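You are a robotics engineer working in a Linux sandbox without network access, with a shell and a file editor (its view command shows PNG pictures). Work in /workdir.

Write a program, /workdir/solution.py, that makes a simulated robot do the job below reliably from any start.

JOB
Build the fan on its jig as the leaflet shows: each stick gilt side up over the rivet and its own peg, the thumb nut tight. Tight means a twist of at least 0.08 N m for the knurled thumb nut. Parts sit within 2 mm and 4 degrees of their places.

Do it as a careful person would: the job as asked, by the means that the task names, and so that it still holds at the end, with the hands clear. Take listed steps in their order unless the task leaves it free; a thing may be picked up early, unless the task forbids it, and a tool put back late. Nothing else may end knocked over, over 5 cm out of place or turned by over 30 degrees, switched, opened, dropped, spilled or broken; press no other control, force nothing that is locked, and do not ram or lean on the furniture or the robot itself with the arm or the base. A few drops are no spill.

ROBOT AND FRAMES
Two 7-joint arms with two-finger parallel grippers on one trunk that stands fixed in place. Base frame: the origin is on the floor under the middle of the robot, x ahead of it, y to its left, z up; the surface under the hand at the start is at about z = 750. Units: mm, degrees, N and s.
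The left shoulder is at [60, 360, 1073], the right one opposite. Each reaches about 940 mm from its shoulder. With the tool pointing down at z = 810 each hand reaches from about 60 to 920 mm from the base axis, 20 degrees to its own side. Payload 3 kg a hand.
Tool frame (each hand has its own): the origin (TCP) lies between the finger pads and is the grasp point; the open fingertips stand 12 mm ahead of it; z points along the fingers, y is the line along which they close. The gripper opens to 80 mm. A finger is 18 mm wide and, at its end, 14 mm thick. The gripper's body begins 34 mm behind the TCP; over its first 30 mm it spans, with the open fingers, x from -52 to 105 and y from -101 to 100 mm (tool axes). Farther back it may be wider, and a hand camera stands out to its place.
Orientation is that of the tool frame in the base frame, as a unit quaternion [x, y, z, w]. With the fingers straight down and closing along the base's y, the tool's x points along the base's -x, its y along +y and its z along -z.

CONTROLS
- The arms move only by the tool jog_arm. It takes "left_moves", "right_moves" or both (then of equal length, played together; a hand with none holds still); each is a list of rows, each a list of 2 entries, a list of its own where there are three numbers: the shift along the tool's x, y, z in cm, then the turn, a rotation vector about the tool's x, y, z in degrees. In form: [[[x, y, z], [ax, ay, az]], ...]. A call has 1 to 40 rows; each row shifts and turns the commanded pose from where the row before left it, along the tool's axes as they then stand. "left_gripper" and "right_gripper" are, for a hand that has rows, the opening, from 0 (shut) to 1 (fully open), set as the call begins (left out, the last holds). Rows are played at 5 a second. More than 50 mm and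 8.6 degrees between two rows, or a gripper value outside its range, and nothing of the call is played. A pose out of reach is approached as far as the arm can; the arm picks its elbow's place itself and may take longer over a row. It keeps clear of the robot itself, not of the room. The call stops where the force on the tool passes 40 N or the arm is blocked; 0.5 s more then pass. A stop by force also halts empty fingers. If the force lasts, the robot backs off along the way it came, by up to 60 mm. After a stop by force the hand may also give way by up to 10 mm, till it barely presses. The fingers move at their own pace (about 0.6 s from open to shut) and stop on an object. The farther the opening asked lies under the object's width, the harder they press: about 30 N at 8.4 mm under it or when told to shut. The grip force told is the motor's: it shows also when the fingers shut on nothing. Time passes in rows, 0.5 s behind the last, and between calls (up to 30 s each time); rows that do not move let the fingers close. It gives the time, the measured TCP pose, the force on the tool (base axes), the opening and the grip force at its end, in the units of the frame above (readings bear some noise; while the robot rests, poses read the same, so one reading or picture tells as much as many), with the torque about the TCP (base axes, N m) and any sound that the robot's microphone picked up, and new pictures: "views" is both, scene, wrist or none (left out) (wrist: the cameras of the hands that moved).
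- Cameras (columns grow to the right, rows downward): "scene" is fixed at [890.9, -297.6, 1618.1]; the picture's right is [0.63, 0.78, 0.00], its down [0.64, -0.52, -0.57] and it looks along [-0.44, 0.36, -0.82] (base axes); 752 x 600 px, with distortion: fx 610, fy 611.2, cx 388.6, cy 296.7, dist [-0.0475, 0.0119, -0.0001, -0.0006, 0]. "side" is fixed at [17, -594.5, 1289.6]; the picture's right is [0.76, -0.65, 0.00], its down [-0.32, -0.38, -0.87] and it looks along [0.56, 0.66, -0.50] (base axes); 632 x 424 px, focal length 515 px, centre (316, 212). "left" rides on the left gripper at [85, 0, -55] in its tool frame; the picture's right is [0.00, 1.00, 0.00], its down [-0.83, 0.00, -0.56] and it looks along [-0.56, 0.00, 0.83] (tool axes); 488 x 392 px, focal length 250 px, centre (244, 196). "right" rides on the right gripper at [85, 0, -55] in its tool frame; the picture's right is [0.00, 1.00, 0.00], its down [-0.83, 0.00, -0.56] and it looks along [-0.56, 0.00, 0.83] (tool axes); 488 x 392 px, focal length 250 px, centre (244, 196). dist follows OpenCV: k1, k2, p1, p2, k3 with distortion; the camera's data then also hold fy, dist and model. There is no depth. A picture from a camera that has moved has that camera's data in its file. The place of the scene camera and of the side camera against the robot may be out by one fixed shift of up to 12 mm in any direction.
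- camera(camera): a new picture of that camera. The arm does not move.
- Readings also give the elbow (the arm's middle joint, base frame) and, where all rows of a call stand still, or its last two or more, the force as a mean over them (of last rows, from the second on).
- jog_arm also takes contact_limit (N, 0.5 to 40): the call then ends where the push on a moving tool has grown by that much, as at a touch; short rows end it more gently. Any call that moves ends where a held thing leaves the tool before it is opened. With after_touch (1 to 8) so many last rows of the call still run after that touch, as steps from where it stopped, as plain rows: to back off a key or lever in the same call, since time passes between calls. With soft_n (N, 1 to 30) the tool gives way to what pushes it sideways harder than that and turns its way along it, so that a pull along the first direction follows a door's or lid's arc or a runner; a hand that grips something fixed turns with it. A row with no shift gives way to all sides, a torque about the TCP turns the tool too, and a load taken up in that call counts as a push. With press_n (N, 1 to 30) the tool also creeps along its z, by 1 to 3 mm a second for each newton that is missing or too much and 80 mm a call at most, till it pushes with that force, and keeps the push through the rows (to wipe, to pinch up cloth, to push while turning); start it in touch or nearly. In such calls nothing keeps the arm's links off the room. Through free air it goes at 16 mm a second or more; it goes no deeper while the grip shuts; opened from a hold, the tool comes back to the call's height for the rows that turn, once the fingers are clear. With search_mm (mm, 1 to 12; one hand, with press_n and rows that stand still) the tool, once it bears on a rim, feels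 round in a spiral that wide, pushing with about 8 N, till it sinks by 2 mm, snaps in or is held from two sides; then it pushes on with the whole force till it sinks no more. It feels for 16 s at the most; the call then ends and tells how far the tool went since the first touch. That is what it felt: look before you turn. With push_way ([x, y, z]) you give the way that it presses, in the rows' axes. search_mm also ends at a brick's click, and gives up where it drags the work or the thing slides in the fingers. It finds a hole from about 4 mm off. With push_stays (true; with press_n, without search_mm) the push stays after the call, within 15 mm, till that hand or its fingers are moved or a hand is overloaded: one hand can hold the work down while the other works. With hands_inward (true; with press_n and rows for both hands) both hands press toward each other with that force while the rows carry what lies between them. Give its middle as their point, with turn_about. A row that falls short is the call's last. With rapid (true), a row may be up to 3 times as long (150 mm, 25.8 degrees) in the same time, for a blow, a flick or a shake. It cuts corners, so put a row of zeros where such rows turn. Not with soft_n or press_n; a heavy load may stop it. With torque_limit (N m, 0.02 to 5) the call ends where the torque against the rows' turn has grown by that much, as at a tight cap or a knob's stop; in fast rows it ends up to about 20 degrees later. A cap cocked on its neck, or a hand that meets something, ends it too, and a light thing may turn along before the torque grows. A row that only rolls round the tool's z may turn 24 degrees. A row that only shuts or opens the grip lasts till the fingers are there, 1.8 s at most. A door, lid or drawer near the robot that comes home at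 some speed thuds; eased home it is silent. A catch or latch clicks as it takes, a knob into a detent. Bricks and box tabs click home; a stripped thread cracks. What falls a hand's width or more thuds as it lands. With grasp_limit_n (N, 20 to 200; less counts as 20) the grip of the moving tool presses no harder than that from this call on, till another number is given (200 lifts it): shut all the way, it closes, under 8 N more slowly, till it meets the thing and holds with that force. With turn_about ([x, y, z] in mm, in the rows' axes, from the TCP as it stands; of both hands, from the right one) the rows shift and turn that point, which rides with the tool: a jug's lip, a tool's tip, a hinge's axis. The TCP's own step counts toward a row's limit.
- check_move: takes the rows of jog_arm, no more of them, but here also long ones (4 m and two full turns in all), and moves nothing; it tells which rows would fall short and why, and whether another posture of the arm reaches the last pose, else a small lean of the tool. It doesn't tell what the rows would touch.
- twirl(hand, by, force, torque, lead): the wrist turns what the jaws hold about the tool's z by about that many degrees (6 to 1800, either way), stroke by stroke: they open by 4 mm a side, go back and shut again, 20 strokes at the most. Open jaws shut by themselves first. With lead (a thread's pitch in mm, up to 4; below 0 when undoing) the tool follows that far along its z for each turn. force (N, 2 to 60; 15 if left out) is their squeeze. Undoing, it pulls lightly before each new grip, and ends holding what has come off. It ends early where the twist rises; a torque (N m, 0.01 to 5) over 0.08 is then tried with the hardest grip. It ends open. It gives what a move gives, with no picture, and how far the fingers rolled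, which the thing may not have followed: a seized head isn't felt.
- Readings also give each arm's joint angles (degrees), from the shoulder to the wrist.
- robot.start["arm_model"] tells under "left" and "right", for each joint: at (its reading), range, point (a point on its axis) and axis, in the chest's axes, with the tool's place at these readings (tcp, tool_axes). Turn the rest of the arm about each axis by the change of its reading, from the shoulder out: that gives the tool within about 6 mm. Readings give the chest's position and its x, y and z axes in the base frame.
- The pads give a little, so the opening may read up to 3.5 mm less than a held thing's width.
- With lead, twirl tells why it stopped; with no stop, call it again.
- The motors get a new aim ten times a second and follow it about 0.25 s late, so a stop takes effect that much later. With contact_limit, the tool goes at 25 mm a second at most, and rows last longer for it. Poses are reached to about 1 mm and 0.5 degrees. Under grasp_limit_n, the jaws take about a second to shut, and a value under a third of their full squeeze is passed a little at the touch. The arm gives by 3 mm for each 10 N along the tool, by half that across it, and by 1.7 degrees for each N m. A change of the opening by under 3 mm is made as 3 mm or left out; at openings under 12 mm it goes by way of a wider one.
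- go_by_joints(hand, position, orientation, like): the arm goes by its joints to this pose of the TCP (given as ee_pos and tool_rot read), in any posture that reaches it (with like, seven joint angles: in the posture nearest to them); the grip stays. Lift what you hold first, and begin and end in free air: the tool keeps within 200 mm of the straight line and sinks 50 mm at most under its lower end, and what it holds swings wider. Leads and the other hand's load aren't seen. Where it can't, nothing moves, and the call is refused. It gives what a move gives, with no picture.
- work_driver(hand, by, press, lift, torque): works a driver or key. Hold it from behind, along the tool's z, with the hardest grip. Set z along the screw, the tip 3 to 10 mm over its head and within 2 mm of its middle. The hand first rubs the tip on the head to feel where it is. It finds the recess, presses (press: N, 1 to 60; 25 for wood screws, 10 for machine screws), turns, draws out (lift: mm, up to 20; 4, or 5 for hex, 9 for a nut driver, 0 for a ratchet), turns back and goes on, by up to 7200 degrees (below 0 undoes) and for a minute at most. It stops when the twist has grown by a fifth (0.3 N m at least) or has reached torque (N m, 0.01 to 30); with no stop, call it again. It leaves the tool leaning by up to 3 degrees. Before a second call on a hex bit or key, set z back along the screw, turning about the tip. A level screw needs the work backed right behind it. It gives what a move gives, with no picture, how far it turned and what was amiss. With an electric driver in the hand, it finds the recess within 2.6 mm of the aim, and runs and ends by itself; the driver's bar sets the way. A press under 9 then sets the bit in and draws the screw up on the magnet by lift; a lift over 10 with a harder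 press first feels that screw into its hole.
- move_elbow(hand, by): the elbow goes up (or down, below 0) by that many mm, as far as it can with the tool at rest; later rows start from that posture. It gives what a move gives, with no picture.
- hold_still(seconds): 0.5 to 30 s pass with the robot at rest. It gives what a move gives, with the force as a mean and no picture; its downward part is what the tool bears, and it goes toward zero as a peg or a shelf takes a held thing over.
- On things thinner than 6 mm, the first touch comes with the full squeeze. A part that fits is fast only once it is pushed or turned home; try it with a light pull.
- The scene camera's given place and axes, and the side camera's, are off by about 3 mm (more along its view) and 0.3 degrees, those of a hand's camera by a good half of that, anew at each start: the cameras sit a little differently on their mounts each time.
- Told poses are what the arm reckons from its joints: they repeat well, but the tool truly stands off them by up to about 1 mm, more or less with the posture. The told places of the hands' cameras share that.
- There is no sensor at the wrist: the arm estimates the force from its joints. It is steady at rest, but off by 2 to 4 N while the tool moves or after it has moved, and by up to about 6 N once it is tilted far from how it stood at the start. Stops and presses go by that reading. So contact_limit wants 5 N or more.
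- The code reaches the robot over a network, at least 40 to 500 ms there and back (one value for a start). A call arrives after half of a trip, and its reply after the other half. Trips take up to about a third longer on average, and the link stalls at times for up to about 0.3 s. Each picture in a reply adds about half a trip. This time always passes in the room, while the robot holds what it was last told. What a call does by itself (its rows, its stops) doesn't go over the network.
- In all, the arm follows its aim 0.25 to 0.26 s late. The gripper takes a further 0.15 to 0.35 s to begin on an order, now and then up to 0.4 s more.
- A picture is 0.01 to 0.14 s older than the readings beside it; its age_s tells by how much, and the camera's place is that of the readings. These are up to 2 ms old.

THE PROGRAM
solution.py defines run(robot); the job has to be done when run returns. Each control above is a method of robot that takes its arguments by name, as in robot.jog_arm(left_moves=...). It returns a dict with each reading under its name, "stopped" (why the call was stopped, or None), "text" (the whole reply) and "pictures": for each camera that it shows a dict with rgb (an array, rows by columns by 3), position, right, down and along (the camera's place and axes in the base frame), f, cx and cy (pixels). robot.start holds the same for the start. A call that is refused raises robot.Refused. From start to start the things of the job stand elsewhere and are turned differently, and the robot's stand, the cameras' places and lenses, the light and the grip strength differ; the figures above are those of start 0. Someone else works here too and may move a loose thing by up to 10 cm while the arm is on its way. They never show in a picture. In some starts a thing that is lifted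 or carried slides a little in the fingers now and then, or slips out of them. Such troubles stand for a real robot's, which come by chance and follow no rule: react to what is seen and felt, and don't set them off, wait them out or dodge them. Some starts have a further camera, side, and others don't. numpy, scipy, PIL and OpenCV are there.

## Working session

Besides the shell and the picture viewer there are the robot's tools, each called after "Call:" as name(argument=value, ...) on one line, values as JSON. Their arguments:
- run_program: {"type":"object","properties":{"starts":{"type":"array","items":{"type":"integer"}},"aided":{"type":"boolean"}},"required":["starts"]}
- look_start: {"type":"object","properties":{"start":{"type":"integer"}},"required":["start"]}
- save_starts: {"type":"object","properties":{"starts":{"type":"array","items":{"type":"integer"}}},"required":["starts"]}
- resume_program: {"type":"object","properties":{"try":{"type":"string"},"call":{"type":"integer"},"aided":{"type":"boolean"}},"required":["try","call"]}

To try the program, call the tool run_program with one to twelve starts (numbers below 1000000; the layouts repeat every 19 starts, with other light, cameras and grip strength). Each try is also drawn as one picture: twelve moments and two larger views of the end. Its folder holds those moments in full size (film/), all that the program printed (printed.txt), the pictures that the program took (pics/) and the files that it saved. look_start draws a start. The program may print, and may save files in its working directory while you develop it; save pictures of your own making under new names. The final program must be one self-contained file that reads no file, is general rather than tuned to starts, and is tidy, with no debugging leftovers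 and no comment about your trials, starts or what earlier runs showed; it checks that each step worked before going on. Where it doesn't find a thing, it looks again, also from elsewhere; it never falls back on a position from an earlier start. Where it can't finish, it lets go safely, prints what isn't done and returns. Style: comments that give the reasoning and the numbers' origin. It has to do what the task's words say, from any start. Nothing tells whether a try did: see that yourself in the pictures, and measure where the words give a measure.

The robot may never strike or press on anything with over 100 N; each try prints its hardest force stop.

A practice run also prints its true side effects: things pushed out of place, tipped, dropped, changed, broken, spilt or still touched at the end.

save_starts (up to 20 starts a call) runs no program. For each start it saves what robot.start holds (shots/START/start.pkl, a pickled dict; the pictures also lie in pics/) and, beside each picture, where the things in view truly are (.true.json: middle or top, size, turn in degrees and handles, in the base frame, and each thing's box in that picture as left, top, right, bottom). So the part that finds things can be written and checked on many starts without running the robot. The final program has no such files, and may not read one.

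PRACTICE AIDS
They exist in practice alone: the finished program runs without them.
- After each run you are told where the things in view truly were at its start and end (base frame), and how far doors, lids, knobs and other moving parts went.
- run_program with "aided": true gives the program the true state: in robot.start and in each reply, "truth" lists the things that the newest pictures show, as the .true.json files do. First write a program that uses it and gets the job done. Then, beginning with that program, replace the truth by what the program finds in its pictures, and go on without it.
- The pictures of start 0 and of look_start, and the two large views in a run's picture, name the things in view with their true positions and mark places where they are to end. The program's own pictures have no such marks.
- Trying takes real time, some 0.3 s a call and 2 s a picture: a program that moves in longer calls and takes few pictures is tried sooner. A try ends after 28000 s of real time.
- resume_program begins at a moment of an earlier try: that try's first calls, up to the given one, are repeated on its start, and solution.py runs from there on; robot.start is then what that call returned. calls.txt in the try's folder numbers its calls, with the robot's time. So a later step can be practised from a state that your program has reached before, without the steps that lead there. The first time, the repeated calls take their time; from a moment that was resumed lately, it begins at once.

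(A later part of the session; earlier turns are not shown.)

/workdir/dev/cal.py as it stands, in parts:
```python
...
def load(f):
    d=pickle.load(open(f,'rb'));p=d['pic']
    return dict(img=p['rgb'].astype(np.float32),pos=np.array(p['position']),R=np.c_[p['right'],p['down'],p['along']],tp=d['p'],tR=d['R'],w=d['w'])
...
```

View /tmp/m.png

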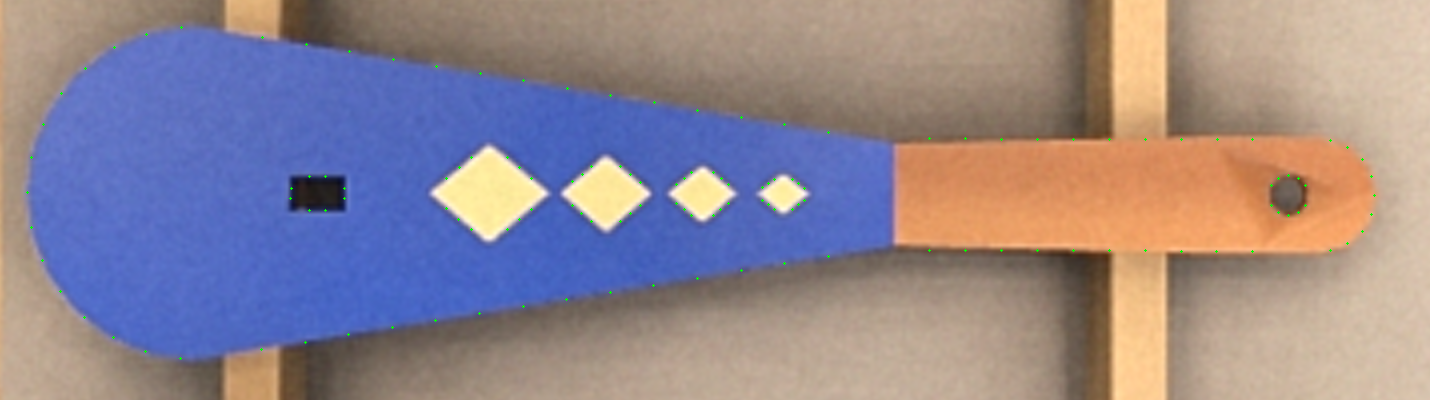

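```bash
mkdir -p /workdir/src && cd /workdir && cat > src/10_geometry.py <<'EOF'
# ----------------------------------------------------------------------------------------------
# Poses
# ----------------------------------------------------------------------------------------------

UP = np.array([0.0, 0.0, 1.0])
DOWN = np.diag([-1.0, 1.0, -1.0])  # fingers down, the hand's camera looking towards +x


def turn(x=0.0, y=0.0, z=0.0):
    """Rotation matrix of a rotation vector in degrees."""
    return Rotation.from_rotvec([x, y, z], degrees=True).as_matrix()


def rotation_vector(rot):
    return Rotation.from_matrix(rot).as_rotvec(degrees=True)


def wrap(angle, period=360.0):
    return (angle + period / 2) % period - period / 2


def unit(vector):
    return vector / np.maximum(np.linalg.norm(vector, axis=-1, keepdims=True), 1e-9)


def bearing(vector):
    return math.degrees(math.atan2(vector[1], vector[0]))


def angle_between(a, b):
    return math.degrees(math.acos(np.clip(unit(a) @ unit(b), -1, 1)))


class Pose:
    """Place and orientation of one frame in another."""

    def __init__(self, pos=(0, 0, 0), rot=None):
        self.pos = np.array(pos, float)
        self.rot = np.eye(3) if rot is None else np.array(rot, float)

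    def __matmul__(self, inner):
        return Pose(self.apply(inner.pos), self.rot @ inner.rot)

    def apply(self, points):
        return np.asarray(points, float) @ self.rot.T + self.pos

    def inverse(self):
        return Pose(-self.pos @ self.rot, self.rot.T)

    def shifted(self, by):
        return Pose(self.pos + by, self.rot)

    def raised(self, by):
        return self.shifted(by * UP)

    def gap(self, other):
        """Distance (mm) and angle (degrees) to another pose."""
        return (np.linalg.norm(self.pos - other.pos),
                np.linalg.norm(rotation_vector(self.rot.T @ other.rot)))

    @property
    def yaw(self):
        return bearing(self.rot[:, 0])

    @property
    def tilt(self):
        return angle_between(self.rot[:, 2], UP)


def level(pos, yaw=0.0):
    return Pose(pos, turn(z=yaw))


def facing(heading, lean=0.0):
    """Tool orientation whose camera looks along `heading`; a lean above 0 lowers the camera."""
    return turn(z=heading) @ turn(y=-lean) @ DOWN


def heading_and_swing(rot):
    """Splits a tool orientation into its heading and the tilt (a rotation vector) that is left."""
    quat = Rotation.from_matrix(rot @ DOWN).as_quat()
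    heading = wrap(2 * math.degrees(math.atan2(quat[2], quat[3])))
    return heading, rotation_vector(turn(z=-heading) @ rot @ DOWN)


EOF
cat > src/20_view.py <<'EOF'
# ----------------------------------------------------------------------------------------------
# Pictures of the hand cameras, and fitting a known outline to the edges in them
# ----------------------------------------------------------------------------------------------

CAMERA_PLACE = np.array([85.0, 0.0, -55.0])  # nominal, tool frame
CAMERA_LEAN = 34.24                          # its view against the fingers, degrees
CAMERA_AXES = turn(y=-CAMERA_LEAN) @ turn(z=90)


class View:
    """A picture with the camera's place, which is reckoned from the tool's place and the mount."""

    def __init__(self, picture, tool_pos, mount, opening):
        self.rgb = np.asarray(picture["rgb"], np.float32)
        self.focal = picture["f"]
        self.centre = np.array([picture["cx"], picture["cy"]], float)
        axes = np.column_stack([picture["right"], picture["down"], picture["along"]])
        axes = Rotation.from_matrix(axes).as_matrix()
        # The camera's axes come with one more digit than the tool's quaternion.
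        self.tool = Pose(tool_pos, axes @ CAMERA_AXES.T)
        self.camera = Pose(self.tool.apply(mount), axes)
        self.opening = opening
        self.free = self._free_pixels()

    def _free_pixels(self):
        """Mask of what the fingers leave to be seen: each is a pad and a slanting shank."""
        free = np.zeros(self.rgb.shape[:2], np.uint8)
        free[3:-3, 3:-3] = 1
        for side in (1, -1):
            for ends in (((10, -2, 14), (-7, -2, 14)), ((-5, 7, 15), (-34, 12, 34))):
                corners = [(x, side * (self.opening / 2 + y), z)
                           for z, *across in ends for y in across for x in (-9, 10)]
                hull = cv2.convexHull(np.rint(self.project(self.tool.apply(corners))).astype(np.int32))
                cv2.fillConvexPoly(free, hull, 0)
        return free

    def project(self, points):
        local = (np.asarray(points, float) - self.camera.pos) @ self.camera.rot
        return self.centre + self.focal * local[..., :2] / np.maximum(local[..., 2:], 1.0)

    def on_plane(self, pixel, z):
        """The point at height z that is seen at this pixel."""
        ray = self.camera.rot @ np.append((np.asarray(pixel) - self.centre) / self.focal, 1.0)
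        return self.camera.pos + ray * (z - self.camera.pos[2]) / ray[2]

    def shows(self, pixels):
        return sample(self.free, pixels, cv2.INTER_NEAREST) > 0


def sample(image, pixels, interpolation=cv2.INTER_LINEAR):
    """Values of an image at an array of (column, row) places; zero outside."""
    pixels = np.asarray(pixels, np.float32)
    grid = pixels.reshape(-1, *pixels.shape[-2:]) if pixels.ndim > 1 else pixels[None, None]
    values = cv2.remap(image, grid, None, interpolation)
    return values.reshape(pixels.shape[:-1] + image.shape[2:])


# An outline is an array with one row for each edge point: its place, the direction of the edge,
# the direction in which the background lies, and how the picture's red changes that way
# (+1 rises, -1 falls, 0: any change of colour will do).

def edge_points(places, along, outward, change):
    places = np.asarray(places, float)
    return np.column_stack([places, np.broadcast_to(along, places.shape),
                            np.broadcast_to(outward, places.shape), np.full(len(places), change)])


def line_edge(a, b, step, change=0, trim=1.0, outward=None):
    """Straight edge; unless told otherwise the background is on its right, seen from above."""
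    a, b = np.asarray(a, float), np.asarray(b, float)
    length, along = np.linalg.norm(b - a), unit(b - a)
    count = max(1, round((length - 2 * trim) / step))
    offsets = trim + (np.arange(count) + 0.5) / count * (length - 2 * trim)
    outward = np.cross(along, UP) if outward is None else outward
    return edge_points(a + offsets[:, None] * along, along, outward, change)


def polygon_edge(corners, z, step, change=0, trim=1.0):
    return np.vstack([line_edge((*a, z), (*b, z), step, change, trim)
                      for a, b in zip(corners, np.roll(corners, -1, axis=0))])


def arc_edge(centre, radius, count, change=0, start=0.0, end=360.0):
    """Level arc; a radius below 0 makes it the rim of a hole."""
    angles = np.radians(start + (np.arange(count) + 0.5) / count * (end - start))
    radial = np.column_stack([np.cos(angles), np.sin(angles), np.zeros(count)])
    return edge_points(np.asarray(centre) + abs(radius) * radial, np.cross(UP, radial),
                       np.sign(radius) * radial, change)


def square(half):
    return np.array([(-half, -half), (half, -half), (half, half), (-half, half)])


def faces_eye(edges, eye):
    return np.sum((eye - edges[:, :3]) * edges[:, 6:9], axis=1) > 0


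def slab_silhouette(edges, eye, thickness):
    """Where a slab's side is in view, its lower edge is what stands out against the background."""
    edges = edges.copy()
    edges[faces_eye(edges, eye), 2] -= thickness
    return edges


def in_picture(edges, pose, view):
    """Pixels of the edge points and the unit normals there, pointing to the background."""
    pixels = view.project(pose.apply(edges[:, :3]))
    along, outward = (view.project(pose.apply(edges[:, :3] + 0.05 * edges[:, k:k + 3])) - pixels
                      for k in (3, 6))
    normals = unit(along)[:, ::-1] * [1, -1]
    return pixels, normals * np.where(np.sum(normals * outward, axis=1) < 0, -1, 1)[:, None]


def find_edges(image, pixels, normals, change, reach):
    """Looks along each normal for the clearest step near by; gives its offset in pixels, or NaN."""
    offsets = np.arange(-reach - 1.5, reach + 1.6, 0.5)
    line = pixels[:, None] + offsets[None, :, None] * normals[:, None]
    sideways = (normals[:, ::-1] * [1, -1])[:, None]
    profile = sum(sample(image, line + k * sideways, cv2.INTER_CUBIC) for k in (-1, 0, 1)) / 3
    slope = (profile[:, 4:] + profile[:, 3:-1] - profile[:, 1:-3] - profile[:, :-4]) / 3
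    offsets = offsets[2:-2]
    strength = np.where(change[:, None] == 0, np.linalg.norm(slope, axis=2),
                        change[:, None] * slope[..., 0])
    before, here, after = strength[:, :-2], strength[:, 1:-1], strength[:, 2:]
    peaks = (here >= before) & (here > after) & (here > 3.0)  # the grain gives slopes of up to 2
    # The root keeps a bright edge next door from outbidding a faint one in the right place.
    merit = peaks * np.sqrt(np.abs(here)) * np.exp(-0.5 * (offsets[1:-1] / reach) ** 2)
    rows, best = np.arange(len(pixels)), np.argmax(merit, axis=1)
    a, b, c = before[rows, best], here[rows, best], after[rows, best]
    fine = offsets[1:-1][best] + 0.25 * (a - c) / np.minimum(a - 2 * b + c, -1e-6)
    return np.where(peaks[rows, best], fine, np.nan)


def fit_outline(outline, guess, views, spread, reaches=(8, 5, 3, 2, 1.5), start=None):
    """Moves a thing's pose till its outline lies on the edges in the views.

    `outline(eye)` gives the edges seen from a place in the thing's frame. `spread` says how far the
    guess may be off along and about each of the thing's axes (mm, degrees), so that whatever the
    pictures leave open stays as guessed. Returns the pose and the share of its edge points that
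    have an edge within a pixel.
    """
    def posed(x):
        return guess @ Pose(x[:3], turn(*x[3:6]))

    def misses(x):
        # x[6] is the swelling of bright shapes that blur brings, in pixels.
        pose = posed(x)
        return np.concatenate([np.sum((view.project(pose.apply(edges[:, :3])) - found) * normals, axis=1)
                               - x[6] * edges[:, 9] for view, edges, found, normals in matches])

    def cost(x):
        scaled = misses(x) / scale
        return np.append(np.sign(scaled) * np.sqrt(np.log1p(scaled ** 2)), x / np.append(spread, 0.2))

    x = np.zeros(7)
    if start is not None:
        offset = guess.inverse() @ start
        x[:6] = np.append(offset.pos, rotation_vector(offset.rot))
    for reach in reaches:
        pose, matches, expected = posed(x), [], 0
        for view in views:
            edges = outline(pose.inverse().apply(view.camera.pos))
            pixels, normals = in_picture(edges, pose, view)
            shown = view.shows(pixels + 2 * normals) & view.shows(pixels - 2 * normals)
            offsets = find_edges(view.rgb, pixels, normals, edges[:, 9], reach)
            good = shown & np.isfinite(offsets)
            matches.append((view, edges[good], (pixels + offsets[:, None] * normals)[good], normals[good]))
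            expected += shown.sum()
        if sum(len(match[1]) for match in matches) < 12:
            return pose, 0.0
        scale = max(0.5, reach / 3)
        x = least_squares(cost, x, x_scale=np.append(np.minimum(spread, 1.0), 0.2), max_nfev=12).x
    return posed(x), np.sum(np.abs(misses(x)) < 1.0) / expected


def pad_outline(opening):
    """Edges of the two black pads in the tool frame: their ends, and where they meet the finger.

    Measured in pictures from cameras that had been calibrated against the jig.
    """
    parts = []
    for side in (1, -1):
        def at(x, y, z):
            return x, side * (opening / 2 + y), z
        parts.append(line_edge(at(9, 9.2, 8), at(9, 9.3, -4), 0.7, 1, 0, (0, side, 0)))
        parts.append(line_edge(at(9, 7.5, 9.2), at(9, 0, 9.05), 0.7, 1, 0, (0, 0, 1)))
        parts.append(line_edge(at(7, 8.15, -5.7), at(-6, 8.15, -5.7), 1.5, 1, 0, (0, side, 0)))
    return np.vstack(parts)


def camera_mount(views):
    """Where the camera sits on the tool, from where it sees the pads; None if they don't show.

    The mount is some 2 mm off its nominal place, more than the sticks' holes allow.
    """
    best, best_share = None, 0.5
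    for view in views:
        bare = copy.copy(view)
        bare.free = np.ones_like(view.free)
        edges = pad_outline(view.opening)
        pads, share = fit_outline(lambda eye: edges, view.tool, [bare], (2, 2, 2, 0.02, 0.02, 0.15),
                                  (12, 8, 5, 3, 2, 1.5))
        if share > best_share:
            best, best_share = view.tool.inverse().apply(view.camera.pos - pads.pos + view.tool.pos), share
    return best


EOF
cat > src/00_head.py <<'EOF'
import copy
import math

import cv2
import numpy as np
from scipy.optimize import least_squares
from scipy.spatial.transform import Rotation

EOF
cat > dev/util.py <<'EOF'
import pickle,glob,sys,os
import numpy as np
np.set_printoptions(suppress=True,linewidth=170,precision=2)
src=''.join(open(f).read() for f in sorted(glob.glob('/workdir/src/*.py')))
exec(compile(src,'src','exec'),globals())
def old(f,mount=CAMERA_PLACE):
    d=pickle.load(open(f,'rb'));return View(d['pic'],d['p'],mount,d['w'])
EOF
cat > /tmp/t.py <<'EOF'
import sys;sys.path.insert(0,'dev')
from util import *
out=pickle.load(open('/tmp/mounts.pkl','rb'))
for (s,h),x in out.items():
    R=CAMERA_AXES@turn(*x[3:6]);eff=CAMERA_PLACE+x[:3]
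    # effective mount such that the TCP is seen in the same direction with nominal axes
    eff=CAMERA_AXES@R.T@eff
    print(s,h,'ref',eff-CAMERA_PLACE,end=' ')
    for k in ('c0','c1','c2','c3','f80'):
        m=camera_mount([old(f'runs/006_start{s}/{h}_{k}.pkl')]);print(None if m is None else m-eff,end=' ')
    print()
EOF
python3 /tmp/t.py
```

```text
1 left ref [ 0.92 -1.99 -0.07] [ 0.25 -0.06 -0.26] [ 0.26 -0.06 -0.26] [ 0.31 -0.08 -0.29] [ 0.23 -0.09 -0.27] [ 0.28 -0.08 -0.2 ] 
1 right ref [-0.59  1.05 -0.18] [-0.02 -0.08  0.24] [-0.04 -0.08  0.22] [ 0.02 -0.05  0.19] [-0.1  -0.04  0.25] [-0.08 -0.07  0.26] 
3 left ref [-0.78 -0.89 -1.05] [-0.12 -0.13  0.51] [-0.07 -0.13  0.48] [ 0.   -0.13  0.44] [-0.07 -0.17  0.46] [-0.09 -0.16  0.55] 
3 right ref [-0.59 -0.46 -0.1 ] [-0.04 -0.03  0.43] [-0.04 -0.05  0.42] [ 0.09 -0.01  0.27] [ 0.08 -0.03  0.3 ] [ 0.02 -0.05  0.36] 
5 left ref [ 0.12  1.62 -2.72] [ 0.01 -0.05  0.05] [-0.01 -0.07  0.06] [ 0.07 -0.08 -0.02] [ 0.07 -0.1  -0.05] [-0.02 -0.11  0.18] 
5 right ref [-0.02  1.28  1.04] [-0.02  0.08  0.18] [0.01 0.08 0.14] [0.02 0.09 0.1 ] [0.01 0.09 0.11] [-0.08  0.06  0.2 ] 
```

```bash
cd /workdir && ls -R src dev | head -50 && cat src/00_head.py src/10_geometry.py src/20_view.py
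```

```text
dev:
cal.py
e1.py
e2.py
e3.py
e4.py
e5.py
e6.py
jigfit.py
lib0.py
mont.py
util.py

src:
00_head.py
10_geometry.py
20_view.py
import copy
import math

import cv2
import numpy as np
from scipy.optimize import least_squares
from scipy.spatial.transform import Rotation

# ----------------------------------------------------------------------------------------------
# Poses
# ----------------------------------------------------------------------------------------------

UP = np.array([0.0, 0.0, 1.0])
DOWN = np.diag([-1.0, 1.0, -1.0])  # fingers down, the hand's camera looking towards +x


def turn(x=0.0, y=0.0, z=0.0):
    """Rotation matrix of a rotation vector in degrees."""
    return Rotation.from_rotvec([x, y, z], degrees=True).as_matrix()


def rotation_vector(rot):
    return Rotation.from_matrix(rot).as_rotvec(degrees=True)


def wrap(angle, period=360.0):
    return (angle + period / 2) % period - period / 2


def unit(vector):
    return vector / np.maximum(np.linalg.norm(vector, axis=-1, keepdims=True), 1e-9)


def bearing(vector):
    return math.degrees(math.atan2(vector[1], vector[0]))


def angle_between(a, b):
    return math.degrees(math.acos(np.clip(unit(a) @ unit(b), -1, 1)))


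class Pose:
    """Place and orientation of one frame in another."""

    def __init__(self, pos=(0, 0, 0), rot=None):
        self.pos = np.array(pos, float)
        self.rot = np.eye(3) if rot is None else np.array(rot, float)

    def __matmul__(self, inner):
        return Pose(self.apply(inner.pos), self.rot @ inner.rot)

    def apply(self, points):
        return np.asarray(points, float) @ self.rot.T + self.pos

    def inverse(self):
        return Pose(-self.pos @ self.rot, self.rot.T)

    def shifted(self, by):
        return Pose(self.pos + by, self.rot)

    def raised(self, by):
        return self.shifted(by * UP)

    def gap(self, other):
        """Distance (mm) and angle (degrees) to another pose."""
        return (np.linalg.norm(self.pos - other.pos),
                np.linalg.norm(rotation_vector(self.rot.T @ other.rot)))

    @property
    def yaw(self):
        return bearing(self.rot[:, 0])

    @property
    def tilt(self):
        return angle_between(self.rot[:, 2], UP)


def level(pos, yaw=0.0):
    return Pose(pos, turn(z=yaw))


def facing(heading, lean=0.0):
    """Tool orientation whose camera looks along `heading`; a lean above 0 lowers the camera."""
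    return turn(z=heading) @ turn(y=-lean) @ DOWN


def heading_and_swing(rot):
    """Splits a tool orientation into its heading and the tilt (a rotation vector) that is left."""
    quat = Rotation.from_matrix(rot @ DOWN).as_quat()
    heading = wrap(2 * math.degrees(math.atan2(quat[2], quat[3])))
    return heading, rotation_vector(turn(z=-heading) @ rot @ DOWN)


# ----------------------------------------------------------------------------------------------
# Pictures of the hand cameras, and fitting a known outline to the edges in them
# ----------------------------------------------------------------------------------------------

CAMERA_PLACE = np.array([85.0, 0.0, -55.0])  # nominal, tool frame
CAMERA_LEAN = 34.24                          # its view against the fingers, degrees
CAMERA_AXES = turn(y=-CAMERA_LEAN) @ turn(z=90)


class View:
    """A picture with the camera's place, which is reckoned from the tool's place and the mount."""

    def __init__(self, picture, tool_pos, mount, opening):
        self.rgb = np.asarray(picture["rgb"], np.float32)
        self.focal = picture["f"]
        self.centre = np.array([picture["cx"], picture["cy"]], float)
        axes = np.column_stack([picture["right"], picture["down"], picture["along"]])
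        axes = Rotation.from_matrix(axes).as_matrix()
        # The camera's axes come with one more digit than the tool's quaternion.
        self.tool = Pose(tool_pos, axes @ CAMERA_AXES.T)
        self.camera = Pose(self.tool.apply(mount), axes)
        self.opening = opening
        self.free = self._free_pixels()

    def _free_pixels(self):
        """Mask of what the fingers leave to be seen: each is a pad and a slanting shank."""
        free = np.zeros(self.rgb.shape[:2], np.uint8)
        free[3:-3, 3:-3] = 1
        for side in (1, -1):
            for ends in (((10, -2, 14), (-7, -2, 14)), ((-5, 7, 15), (-34, 12, 34))):
                corners = [(x, side * (self.opening / 2 + y), z)
                           for z, *across in ends for y in across for x in (-9, 10)]
                hull = cv2.convexHull(np.rint(self.project(self.tool.apply(corners))).astype(np.int32))
                cv2.fillConvexPoly(free, hull, 0)
        return free

    def project(self, points):
        local = (np.asarray(points, float) - self.camera.pos) @ self.camera.rot
        return self.centre + self.focal * local[..., :2] / np.maximum(local[..., 2:], 1.0)

    def on_plane(self, pixel, z):
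        """The point at height z that is seen at this pixel."""
        ray = self.camera.rot @ np.append((np.asarray(pixel) - self.centre) / self.focal, 1.0)
        return self.camera.pos + ray * (z - self.camera.pos[2]) / ray[2]

    def shows(self, pixels):
        return sample(self.free, pixels, cv2.INTER_NEAREST) > 0


def sample(image, pixels, interpolation=cv2.INTER_LINEAR):
    """Values of an image at an array of (column, row) places; zero outside."""
    pixels = np.asarray(pixels, np.float32)
    grid = pixels.reshape(-1, *pixels.shape[-2:]) if pixels.ndim > 1 else pixels[None, None]
    values = cv2.remap(image, grid, None, interpolation)
    return values.reshape(pixels.shape[:-1] + image.shape[2:])


# An outline is an array with one row for each edge point: its place, the direction of the edge,
# the direction in which the background lies, and how the picture's red changes that way
# (+1 rises, -1 falls, 0: any change of colour will do).

def edge_points(places, along, outward, change):
    places = np.asarray(places, float)
    return np.column_stack([places, np.broadcast_to(along, places.shape),
                            np.broadcast_to(outward, places.shape), np.full(len(places), change)])


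def line_edge(a, b, step, change=0, trim=1.0, outward=None):
    """Straight edge; unless told otherwise the background is on its right, seen from above."""
    a, b = np.asarray(a, float), np.asarray(b, float)
    length, along = np.linalg.norm(b - a), unit(b - a)
    count = max(1, round((length - 2 * trim) / step))
    offsets = trim + (np.arange(count) + 0.5) / count * (length - 2 * trim)
    outward = np.cross(along, UP) if outward is None else outward
    return edge_points(a + offsets[:, None] * along, along, outward, change)


def polygon_edge(corners, z, step, change=0, trim=1.0):
    return np.vstack([line_edge((*a, z), (*b, z), step, change, trim)
                      for a, b in zip(corners, np.roll(corners, -1, axis=0))])


def arc_edge(centre, radius, count, change=0, start=0.0, end=360.0):
    """Level arc; a radius below 0 makes it the rim of a hole."""
    angles = np.radians(start + (np.arange(count) + 0.5) / count * (end - start))
    radial = np.column_stack([np.cos(angles), np.sin(angles), np.zeros(count)])
    return edge_points(np.asarray(centre) + abs(radius) * radial, np.cross(UP, radial),
                       np.sign(radius) * radial, change)


def square(half):
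    return np.array([(-half, -half), (half, -half), (half, half), (-half, half)])


def faces_eye(edges, eye):
    return np.sum((eye - edges[:, :3]) * edges[:, 6:9], axis=1) > 0


def slab_silhouette(edges, eye, thickness):
    """Where a slab's side is in view, its lower edge is what stands out against the background."""
    edges = edges.copy()
    edges[faces_eye(edges, eye), 2] -= thickness
    return edges


def in_picture(edges, pose, view):
    """Pixels of the edge points and the unit normals there, pointing to the background."""
    pixels = view.project(pose.apply(edges[:, :3]))
    along, outward = (view.project(pose.apply(edges[:, :3] + 0.05 * edges[:, k:k + 3])) - pixels
                      for k in (3, 6))
    normals = unit(along)[:, ::-1] * [1, -1]
    return pixels, normals * np.where(np.sum(normals * outward, axis=1) < 0, -1, 1)[:, None]


def find_edges(image, pixels, normals, change, reach):
    """Looks along each normal for the clearest step near by; gives its offset in pixels, or NaN."""
    offsets = np.arange(-reach - 1.5, reach + 1.6, 0.5)
    line = pixels[:, None] + offsets[None, :, None] * normals[:, None]
    sideways = (normals[:, ::-1] * [1, -1])[:, None]
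    profile = sum(sample(image, line + k * sideways, cv2.INTER_CUBIC) for k in (-1, 0, 1)) / 3
    slope = (profile[:, 4:] + profile[:, 3:-1] - profile[:, 1:-3] - profile[:, :-4]) / 3
    offsets = offsets[2:-2]
    strength = np.where(change[:, None] == 0, np.linalg.norm(slope, axis=2),
                        change[:, None] * slope[..., 0])
    before, here, after = strength[:, :-2], strength[:, 1:-1], strength[:, 2:]
    peaks = (here >= before) & (here > after) & (here > 3.0)  # the grain gives slopes of up to 2
    # The root keeps a bright edge next door from outbidding a faint one in the right place.
    merit = peaks * np.sqrt(np.abs(here)) * np.exp(-0.5 * (offsets[1:-1] / reach) ** 2)
    rows, best = np.arange(len(pixels)), np.argmax(merit, axis=1)
    a, b, c = before[rows, best], here[rows, best], after[rows, best]
    fine = offsets[1:-1][best] + 0.25 * (a - c) / np.minimum(a - 2 * b + c, -1e-6)
    return np.where(peaks[rows, best], fine, np.nan)


def fit_outline(outline, guess, views, spread, reaches=(8, 5, 3, 2, 1.5), start=None):
    """Moves a thing's pose till its outline lies on the edges in the views.

    `outline(eye)` gives the edges seen from a place in the thing's frame. `spread` says how far the
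    guess may be off along and about each of the thing's axes (mm, degrees), so that whatever the
    pictures leave open stays as guessed. Returns the pose and the share of its edge points that
    have an edge within a pixel.
    """
    def posed(x):
        return guess @ Pose(x[:3], turn(*x[3:6]))

    def misses(x):
        # x[6] is the swelling of bright shapes that blur brings, in pixels.
        pose = posed(x)
        return np.concatenate([np.sum((view.project(pose.apply(edges[:, :3])) - found) * normals, axis=1)
                               - x[6] * edges[:, 9] for view, edges, found, normals in matches])

    def cost(x):
        scaled = misses(x) / scale
        return np.append(np.sign(scaled) * np.sqrt(np.log1p(scaled ** 2)), x / np.append(spread, 0.2))

    x = np.zeros(7)
    if start is not None:
        offset = guess.inverse() @ start
        x[:6] = np.append(offset.pos, rotation_vector(offset.rot))
    for reach in reaches:
        pose, matches, expected = posed(x), [], 0
        for view in views:
            edges = outline(pose.inverse().apply(view.camera.pos))
            pixels, normals = in_picture(edges, pose, view)
            shown = view.shows(pixels + 2 * normals) & view.shows(pixels - 2 * normals)
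            offsets = find_edges(view.rgb, pixels, normals, edges[:, 9], reach)
            good = shown & np.isfinite(offsets)
            matches.append((view, edges[good], (pixels + offsets[:, None] * normals)[good], normals[good]))
            expected += shown.sum()
        if sum(len(match[1]) for match in matches) < 12:
            return pose, 0.0
        scale = max(0.5, reach / 3)
        x = least_squares(cost, x, x_scale=np.append(np.minimum(spread, 1.0), 0.2), max_nfev=12).x
    return posed(x), np.sum(np.abs(misses(x)) < 1.0) / expected


def pad_outline(opening):
    """Edges of the two black pads in the tool frame: their ends, and where they meet the finger.

    Measured in pictures from cameras that had been calibrated against the jig.
    """
    parts = []
    for side in (1, -1):
        def at(x, y, z):
            return x, side * (opening / 2 + y), z
        parts.append(line_edge(at(9, 9.2, 8), at(9, 9.3, -4), 0.7, 1, 0, (0, side, 0)))
        parts.append(line_edge(at(9, 7.5, 9.2), at(9, 0, 9.05), 0.7, 1, 0, (0, 0, 1)))
        parts.append(line_edge(at(7, 8.15, -5.7), at(-6, 8.15, -5.7), 1.5, 1, 0, (0, side, 0)))
    return np.vstack(parts)


def camera_mount(views):
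    """Where the camera sits on the tool, from where it sees the pads; None if they don't show.

    The mount is some 2 mm off its nominal place, more than the sticks' holes allow.
    """
    best, best_share = None, 0.5
    for view in views:
        bare = copy.copy(view)
        bare.free = np.ones_like(view.free)
        edges = pad_outline(view.opening)
        pads, share = fit_outline(lambda eye: edges, view.tool, [bare], (2, 2, 2, 0.02, 0.02, 0.15),
                                  (12, 8, 5, 3, 2, 1.5))
        if share > best_share:
            best, best_share = view.tool.inverse().apply(view.camera.pos - pads.pos + view.tool.pos), share
    return best
```

```bash
cd /workdir && cat dev/lib0.py dev/mont.py dev/util.py dev/e6.py
```

```text
import numpy as np, cv2, pickle, time
from scipy.spatial.transform import Rotation as Rot
CAM_P=np.array([85.,0,-55]); 
CAM_R=np.array([[0,1,0],[-0.827,0,-0.562],[-0.562,0,0.827]]).T  # cols right, down, along in tool
def down(yaw):
    # tool pointing down; yaw=0: camera looks toward +x
    return Rot.from_euler('z',yaw,degrees=True).as_matrix()@np.diag([-1.,1,-1])
def pitched(yaw,pitch):
    # pitch>0: fingers lean forward (direction the camera looks)
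    return Rot.from_euler('z',yaw,degrees=True).as_matrix()@Rot.from_euler('y',-pitch,degrees=True).as_matrix()@np.diag([-1.,1,-1])
def log(*a):
    with open('log.txt','a') as f: print(*a,file=f)
class Arm:
    def __init__(s,robot,h):
        s.r=robot;s.h=h;s.upd(robot.start)
    def upd(s,rep):
        s.rep=rep
        s.p=np.array(rep[s.h+'_ee_pos'],float); s.R=Rot.from_quat(rep[s.h+'_tool_rot']).as_matrix()
        s.w=rep[s.h+'_width']; s.f=np.array(rep[s.h+'_force']); s.q=rep[s.h+'_joint angles']
        return rep
    def rows(s,p,R,step=40,ang=8,n=None):
        p=np.array(p,float)
        rv=Rot.from_matrix(s.R.T@R).as_rotvec()
        if n is None: n=max(1,int(np.ceil(max(np.linalg.norm(p-s.p)/step,np.degrees(np.linalg.norm(rv))/ang))))
        rows=[];Rk=s.R
        for k in range(n):
            rows.append([list(Rk.T@(p-s.p)/n/10),list(np.degrees(rv)/n)])
            Rk=Rk@Rot.from_rotvec(rv/n).as_matrix()
        return rows
    def jog(s,rows,grip=None,**kw):
        a={s.h+'_moves':rows}
        if grip is not None:a[s.h+'_gripper']=grip
        kw.setdefault('views','none')
        return s.upd(s.r.jog_arm(**a,**kw))
    def move(s,p,R=None,grip=None,step=40,ang=8,n=None,still=0,**kw):
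        R=s.R if R is None else R
        rows=s.rows(p,R,step,ang,n)+[[[0,0,0],[0,0,0]]]*still
        while len(rows)>40:
            s.jog(rows[:40],grip,**kw); rows=rows[40:]
        rep=s.jog(rows,grip,**kw)
        log(s.h,'move',np.round(p,1),'->',s.p,'err',np.round(s.p-p,1),round(np.degrees(Rot.from_matrix(s.R.T@R).magnitude()),2),'w',s.w,'f',s.f,'q',s.q,rep['stopped'])
        return rep
    def grip(s,g,n=5,**kw):
        rep=s.jog([[[0,0,0],[0,0,0]]]*n,g,**kw); log('grip',g,s.w,rep[s.h+'_gripper_force'],s.f); return rep
    def snap(s,name):
        rep=s.jog([[[0,0,0],[0,0,0]]]*2,views='wrist')
        pic=rep['pictures'][s.h]
        if s.h+'_ee_pos' in rep: s.upd(rep)
        else: log('no readings in camera reply')
        pickle.dump(dict(pic=pic,p=s.p,R=s.R,w=s.w,truth=rep.get('truth')),open(name+'.pkl','wb'))
        cv2.imwrite(name+'.png',pic['rgb'][...,::-1])
        return pic
    def look(s,target,dist,R,**kw):
        c=np.array(target,float)-dist*(R@CAM_R[:,2])
        return s.move(c-R@CAM_P,R,**kw)
import cv2,numpy as np,sys
def mont(files,cols,scale=1,out='/tmp/m.png',flip=False,crop=None):
    ims=[]
    for f in files:
        im=cv2.imread(f)
        if im is None: print('missing',f); continue
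        if crop: im=im[crop[1]:crop[3],crop[0]:crop[2]]
        if flip: im=im[::-1,::-1]
        im=cv2.resize(im,None,fx=scale,fy=scale,interpolation=cv2.INTER_CUBIC)
        cv2.putText(im,f.split('/')[-1][:-4],(4,16),0,0.55,(0,255,255),1); ims.append(im)
    h=max(i.shape[0] for i in ims);w=max(i.shape[1] for i in ims)
    ims=[cv2.copyMakeBorder(i,0,h-i.shape[0],0,w-i.shape[1],0) for i in ims]
    while len(ims)%cols: ims.append(np.zeros_like(ims[0]))
    cv2.imwrite(out,np.vstack([np.hstack(ims[i:i+cols]) for i in range(0,len(ims),cols)]))
if __name__=='__main__':
    d=sys.argv[1];cols=int(sys.argv[2]);sc=float(sys.argv[3])
    mont([f'{d}/{n}.png' for n in sys.argv[4:]],cols,sc)
import pickle,glob,sys,os
import numpy as np
np.set_printoptions(suppress=True,linewidth=170,precision=2)
src=''.join(open(f).read() for f in sorted(glob.glob('/workdir/src/*.py')))
exec(compile(src,'src','exec'),globals())
def old(f,mount=CAMERA_PLACE):
    d=pickle.load(open(f,'rb'));return View(d['pic'],d['p'],mount,d['w'])
def run(robot):
    L=Arm(robot,'left');Rr=Arm(robot,'right')
    Rr.move([480,-200,950],down(0),grip=.3,still=3)
    L.move([480,250,1020],down(-90))
    L.look([470,-200,1010],330,pitched(-90,55.8),still=3);L.snap('side');Rr.snap('r0')
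    Rr.move([480,-200,950],down(90),still=3);L.snap('front');Rr.snap('r1')
    L.move([480,250,1020],down(-90))
    L.move([480,300,1020],down(60))
    L.move([420,330,950],down(90));L.snap('t0')
    L.move([350,380,930],down(90));L.snap('t1')
    L.move([480,380,930],down(120));L.snap('t2')
```

View /workdir/start0/pics/000_scene.png

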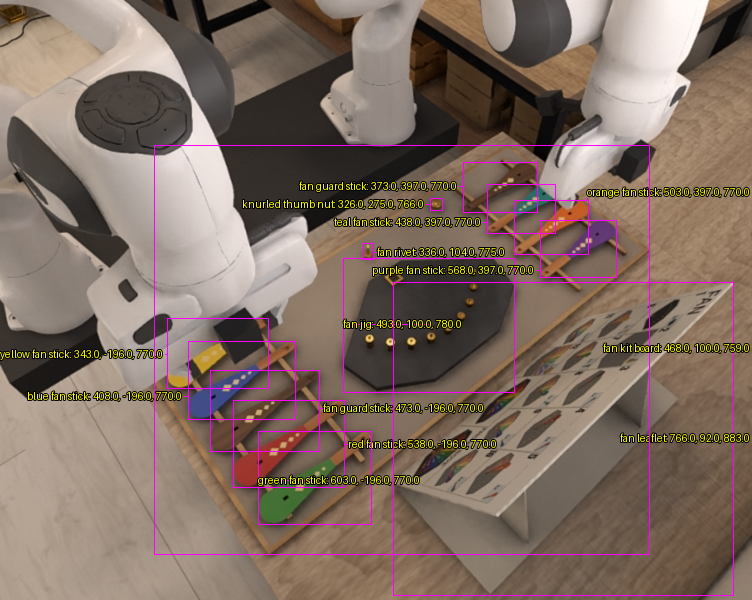

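```bash
cd /workdir && ls runs/003_start0 runs/004_start8 runs/004_start12 && python3 dev/mont.py runs/003_start0 3 1 j_all j_sock riv0 riv1 st0 st1 st2 nut0 nut1; cat shots/0/pics/*scene*.true.json | head -c 3500
```

```text
runs/003_start0:
calls.txt
film
film.png
j_all.pkl
j_all.png
j_pegs.pkl
j_pegs.png
j_pegsl.pkl
j_pegsl.png
j_pegsr.pkl
j_pegsr.png
j_sock.pkl
j_sock.png
nut0.pkl
nut0.png
nut1.pkl
nut1.png
nut2.pkl
nut2.png
peg0.pkl
peg0.png
peg1.pkl
peg1.png
pics
printed.txt
riv0.pkl
riv0.png
riv1.pkl
riv1.png
sock0.pkl
sock0.png
solution.py
st0.pkl
st0.png
st1.pkl
st1.png
st2.pkl
st2.png

runs/004_start12:
calls.txt
film
film.png
n0.pkl
n0.png
n1.pkl
n1.png
n2.pkl
n2.png
pics
printed.txt
solution.py

runs/004_start8:
calls.txt
film
film.png
n0.pkl
n0.png
n1.pkl
n1.png
n2.pkl
n2.png
pics
printed.txt
solution.py
{"time_s": 0.0, "things": [{"name": "fan jig", "centre": [493.0, 100.0, 780.0], "size": [330.0, 210.0, 42.0], "yaw": -90.0, "tilt": 0, "foot_top_z": [759.0, 801.0], "box": [343, 258, 514, 392]}, {"name": "fan rivet", "centre": [336.0, 104.0, 775.0], "size": [14.0, 14.0, 32.0], "yaw": -54.0, "tilt": 0, "foot_top_z": [759.0, 791.0], "box": [363, 243, 373, 259]}, {"name": "fan guard stick", "centre": [373.0, 397.0, 770.0], "size": [187.0, 46.0, 2.0], "yaw": 90.0, "tilt": 0, "foot_top_z": [769.0, 771.0], "box": [463, 162, 537, 212]}, {"name": "red fan stick", "centre": [538.0, -196.0, 770.0], "size": [187.0, 46.0, 2.0], "yaw": -90.0, "tilt": 0, "foot_top_z": [769.0, 771.0], "box": [233, 400, 344, 487]}, {"name": "orange fan stick", "centre": [503.0, 397.0, 770.0], "size": [187.0, 46.0, 2.0], "yaw": 90.0, "tilt": 0, "foot_top_z": [769.0, 771.0], "box": [514, 200, 588, 254]}, {"name": "yellow fan stick", "centre": [343.0, -196.0, 770.0], "size": [187.0, 46.0, 2.0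], "yaw": -90.0, "tilt": 0, "foot_top_z": [769.0, 771.0], "box": [167, 318, 268, 388]}, {"name": "green fan stick", "centre": [603.0, -196.0, 770.0], "size": [187.0, 46.0, 2.0], "yaw": -90.0, "tilt": 0, "foot_top_z": [769.0, 771.0], "box": [258, 431, 371, 524]}, {"name": "teal fan stick", "centre": [438.0, 397.0, 770.0], "size": [187.0, 46.0, 2.0], "yaw": 90.0, "tilt": 0, "foot_top_z": [769.0, 771.0], "box": [487, 184, 555, 233]}, {"name": "blue fan stick", "centre": [408.0, -196.0, 770.0], "size": [187.0, 46.0, 2.0], "yaw": -90.0, "tilt": 0, "foot_top_z": [769.0, 771.0], "box": [188, 341, 295, 419]}, {"name": "purple fan stick", "centre": [568.0, 397.0, 770.0], "size": [187.0, 46.0, 2.0], "yaw": 90.0, "tilt": 0, "foot_top_z": [769.0, 771.0], "box": [540, 220, 616, 277]}, {"name": "fan guard stick", "centre": [473.0, -196.0, 770.0], "size": [187.0, 46.0, 2.0], "yaw": -90.0, "tilt": 0, "foot_top_z": [769.0, 771.0], "box": [210, 370, 319, 451]}, {"name": "knurled thumb nut", "centre": [326.0, 275.0, 766.0], "size": [21.0, 21.0, 14.0], "yaw": 4.0, "tilt": 0, "foot_top_z": [759.0, 773.0], "box": [430, 198, 442, 210]}, {"name": "fan leaflet", "centre": [766.0, 92.0, 883.0], "size": [420.0, 193.0, 265.0], "yaw": -89.0, "tilt": 0, "foot_top_z": [750.0, 1015.0], "box": [393, 282, 733, 595]}, {"name": "fan kit board", "centre": [468.0, 100.0, 759.0], "size": [820.0, 360.0, 19.0], "yaw": -90.0, "tilt": 0, "foot_top_z": [750.0, 769.0], "box": [154, 145, 649, 554]}]}
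```

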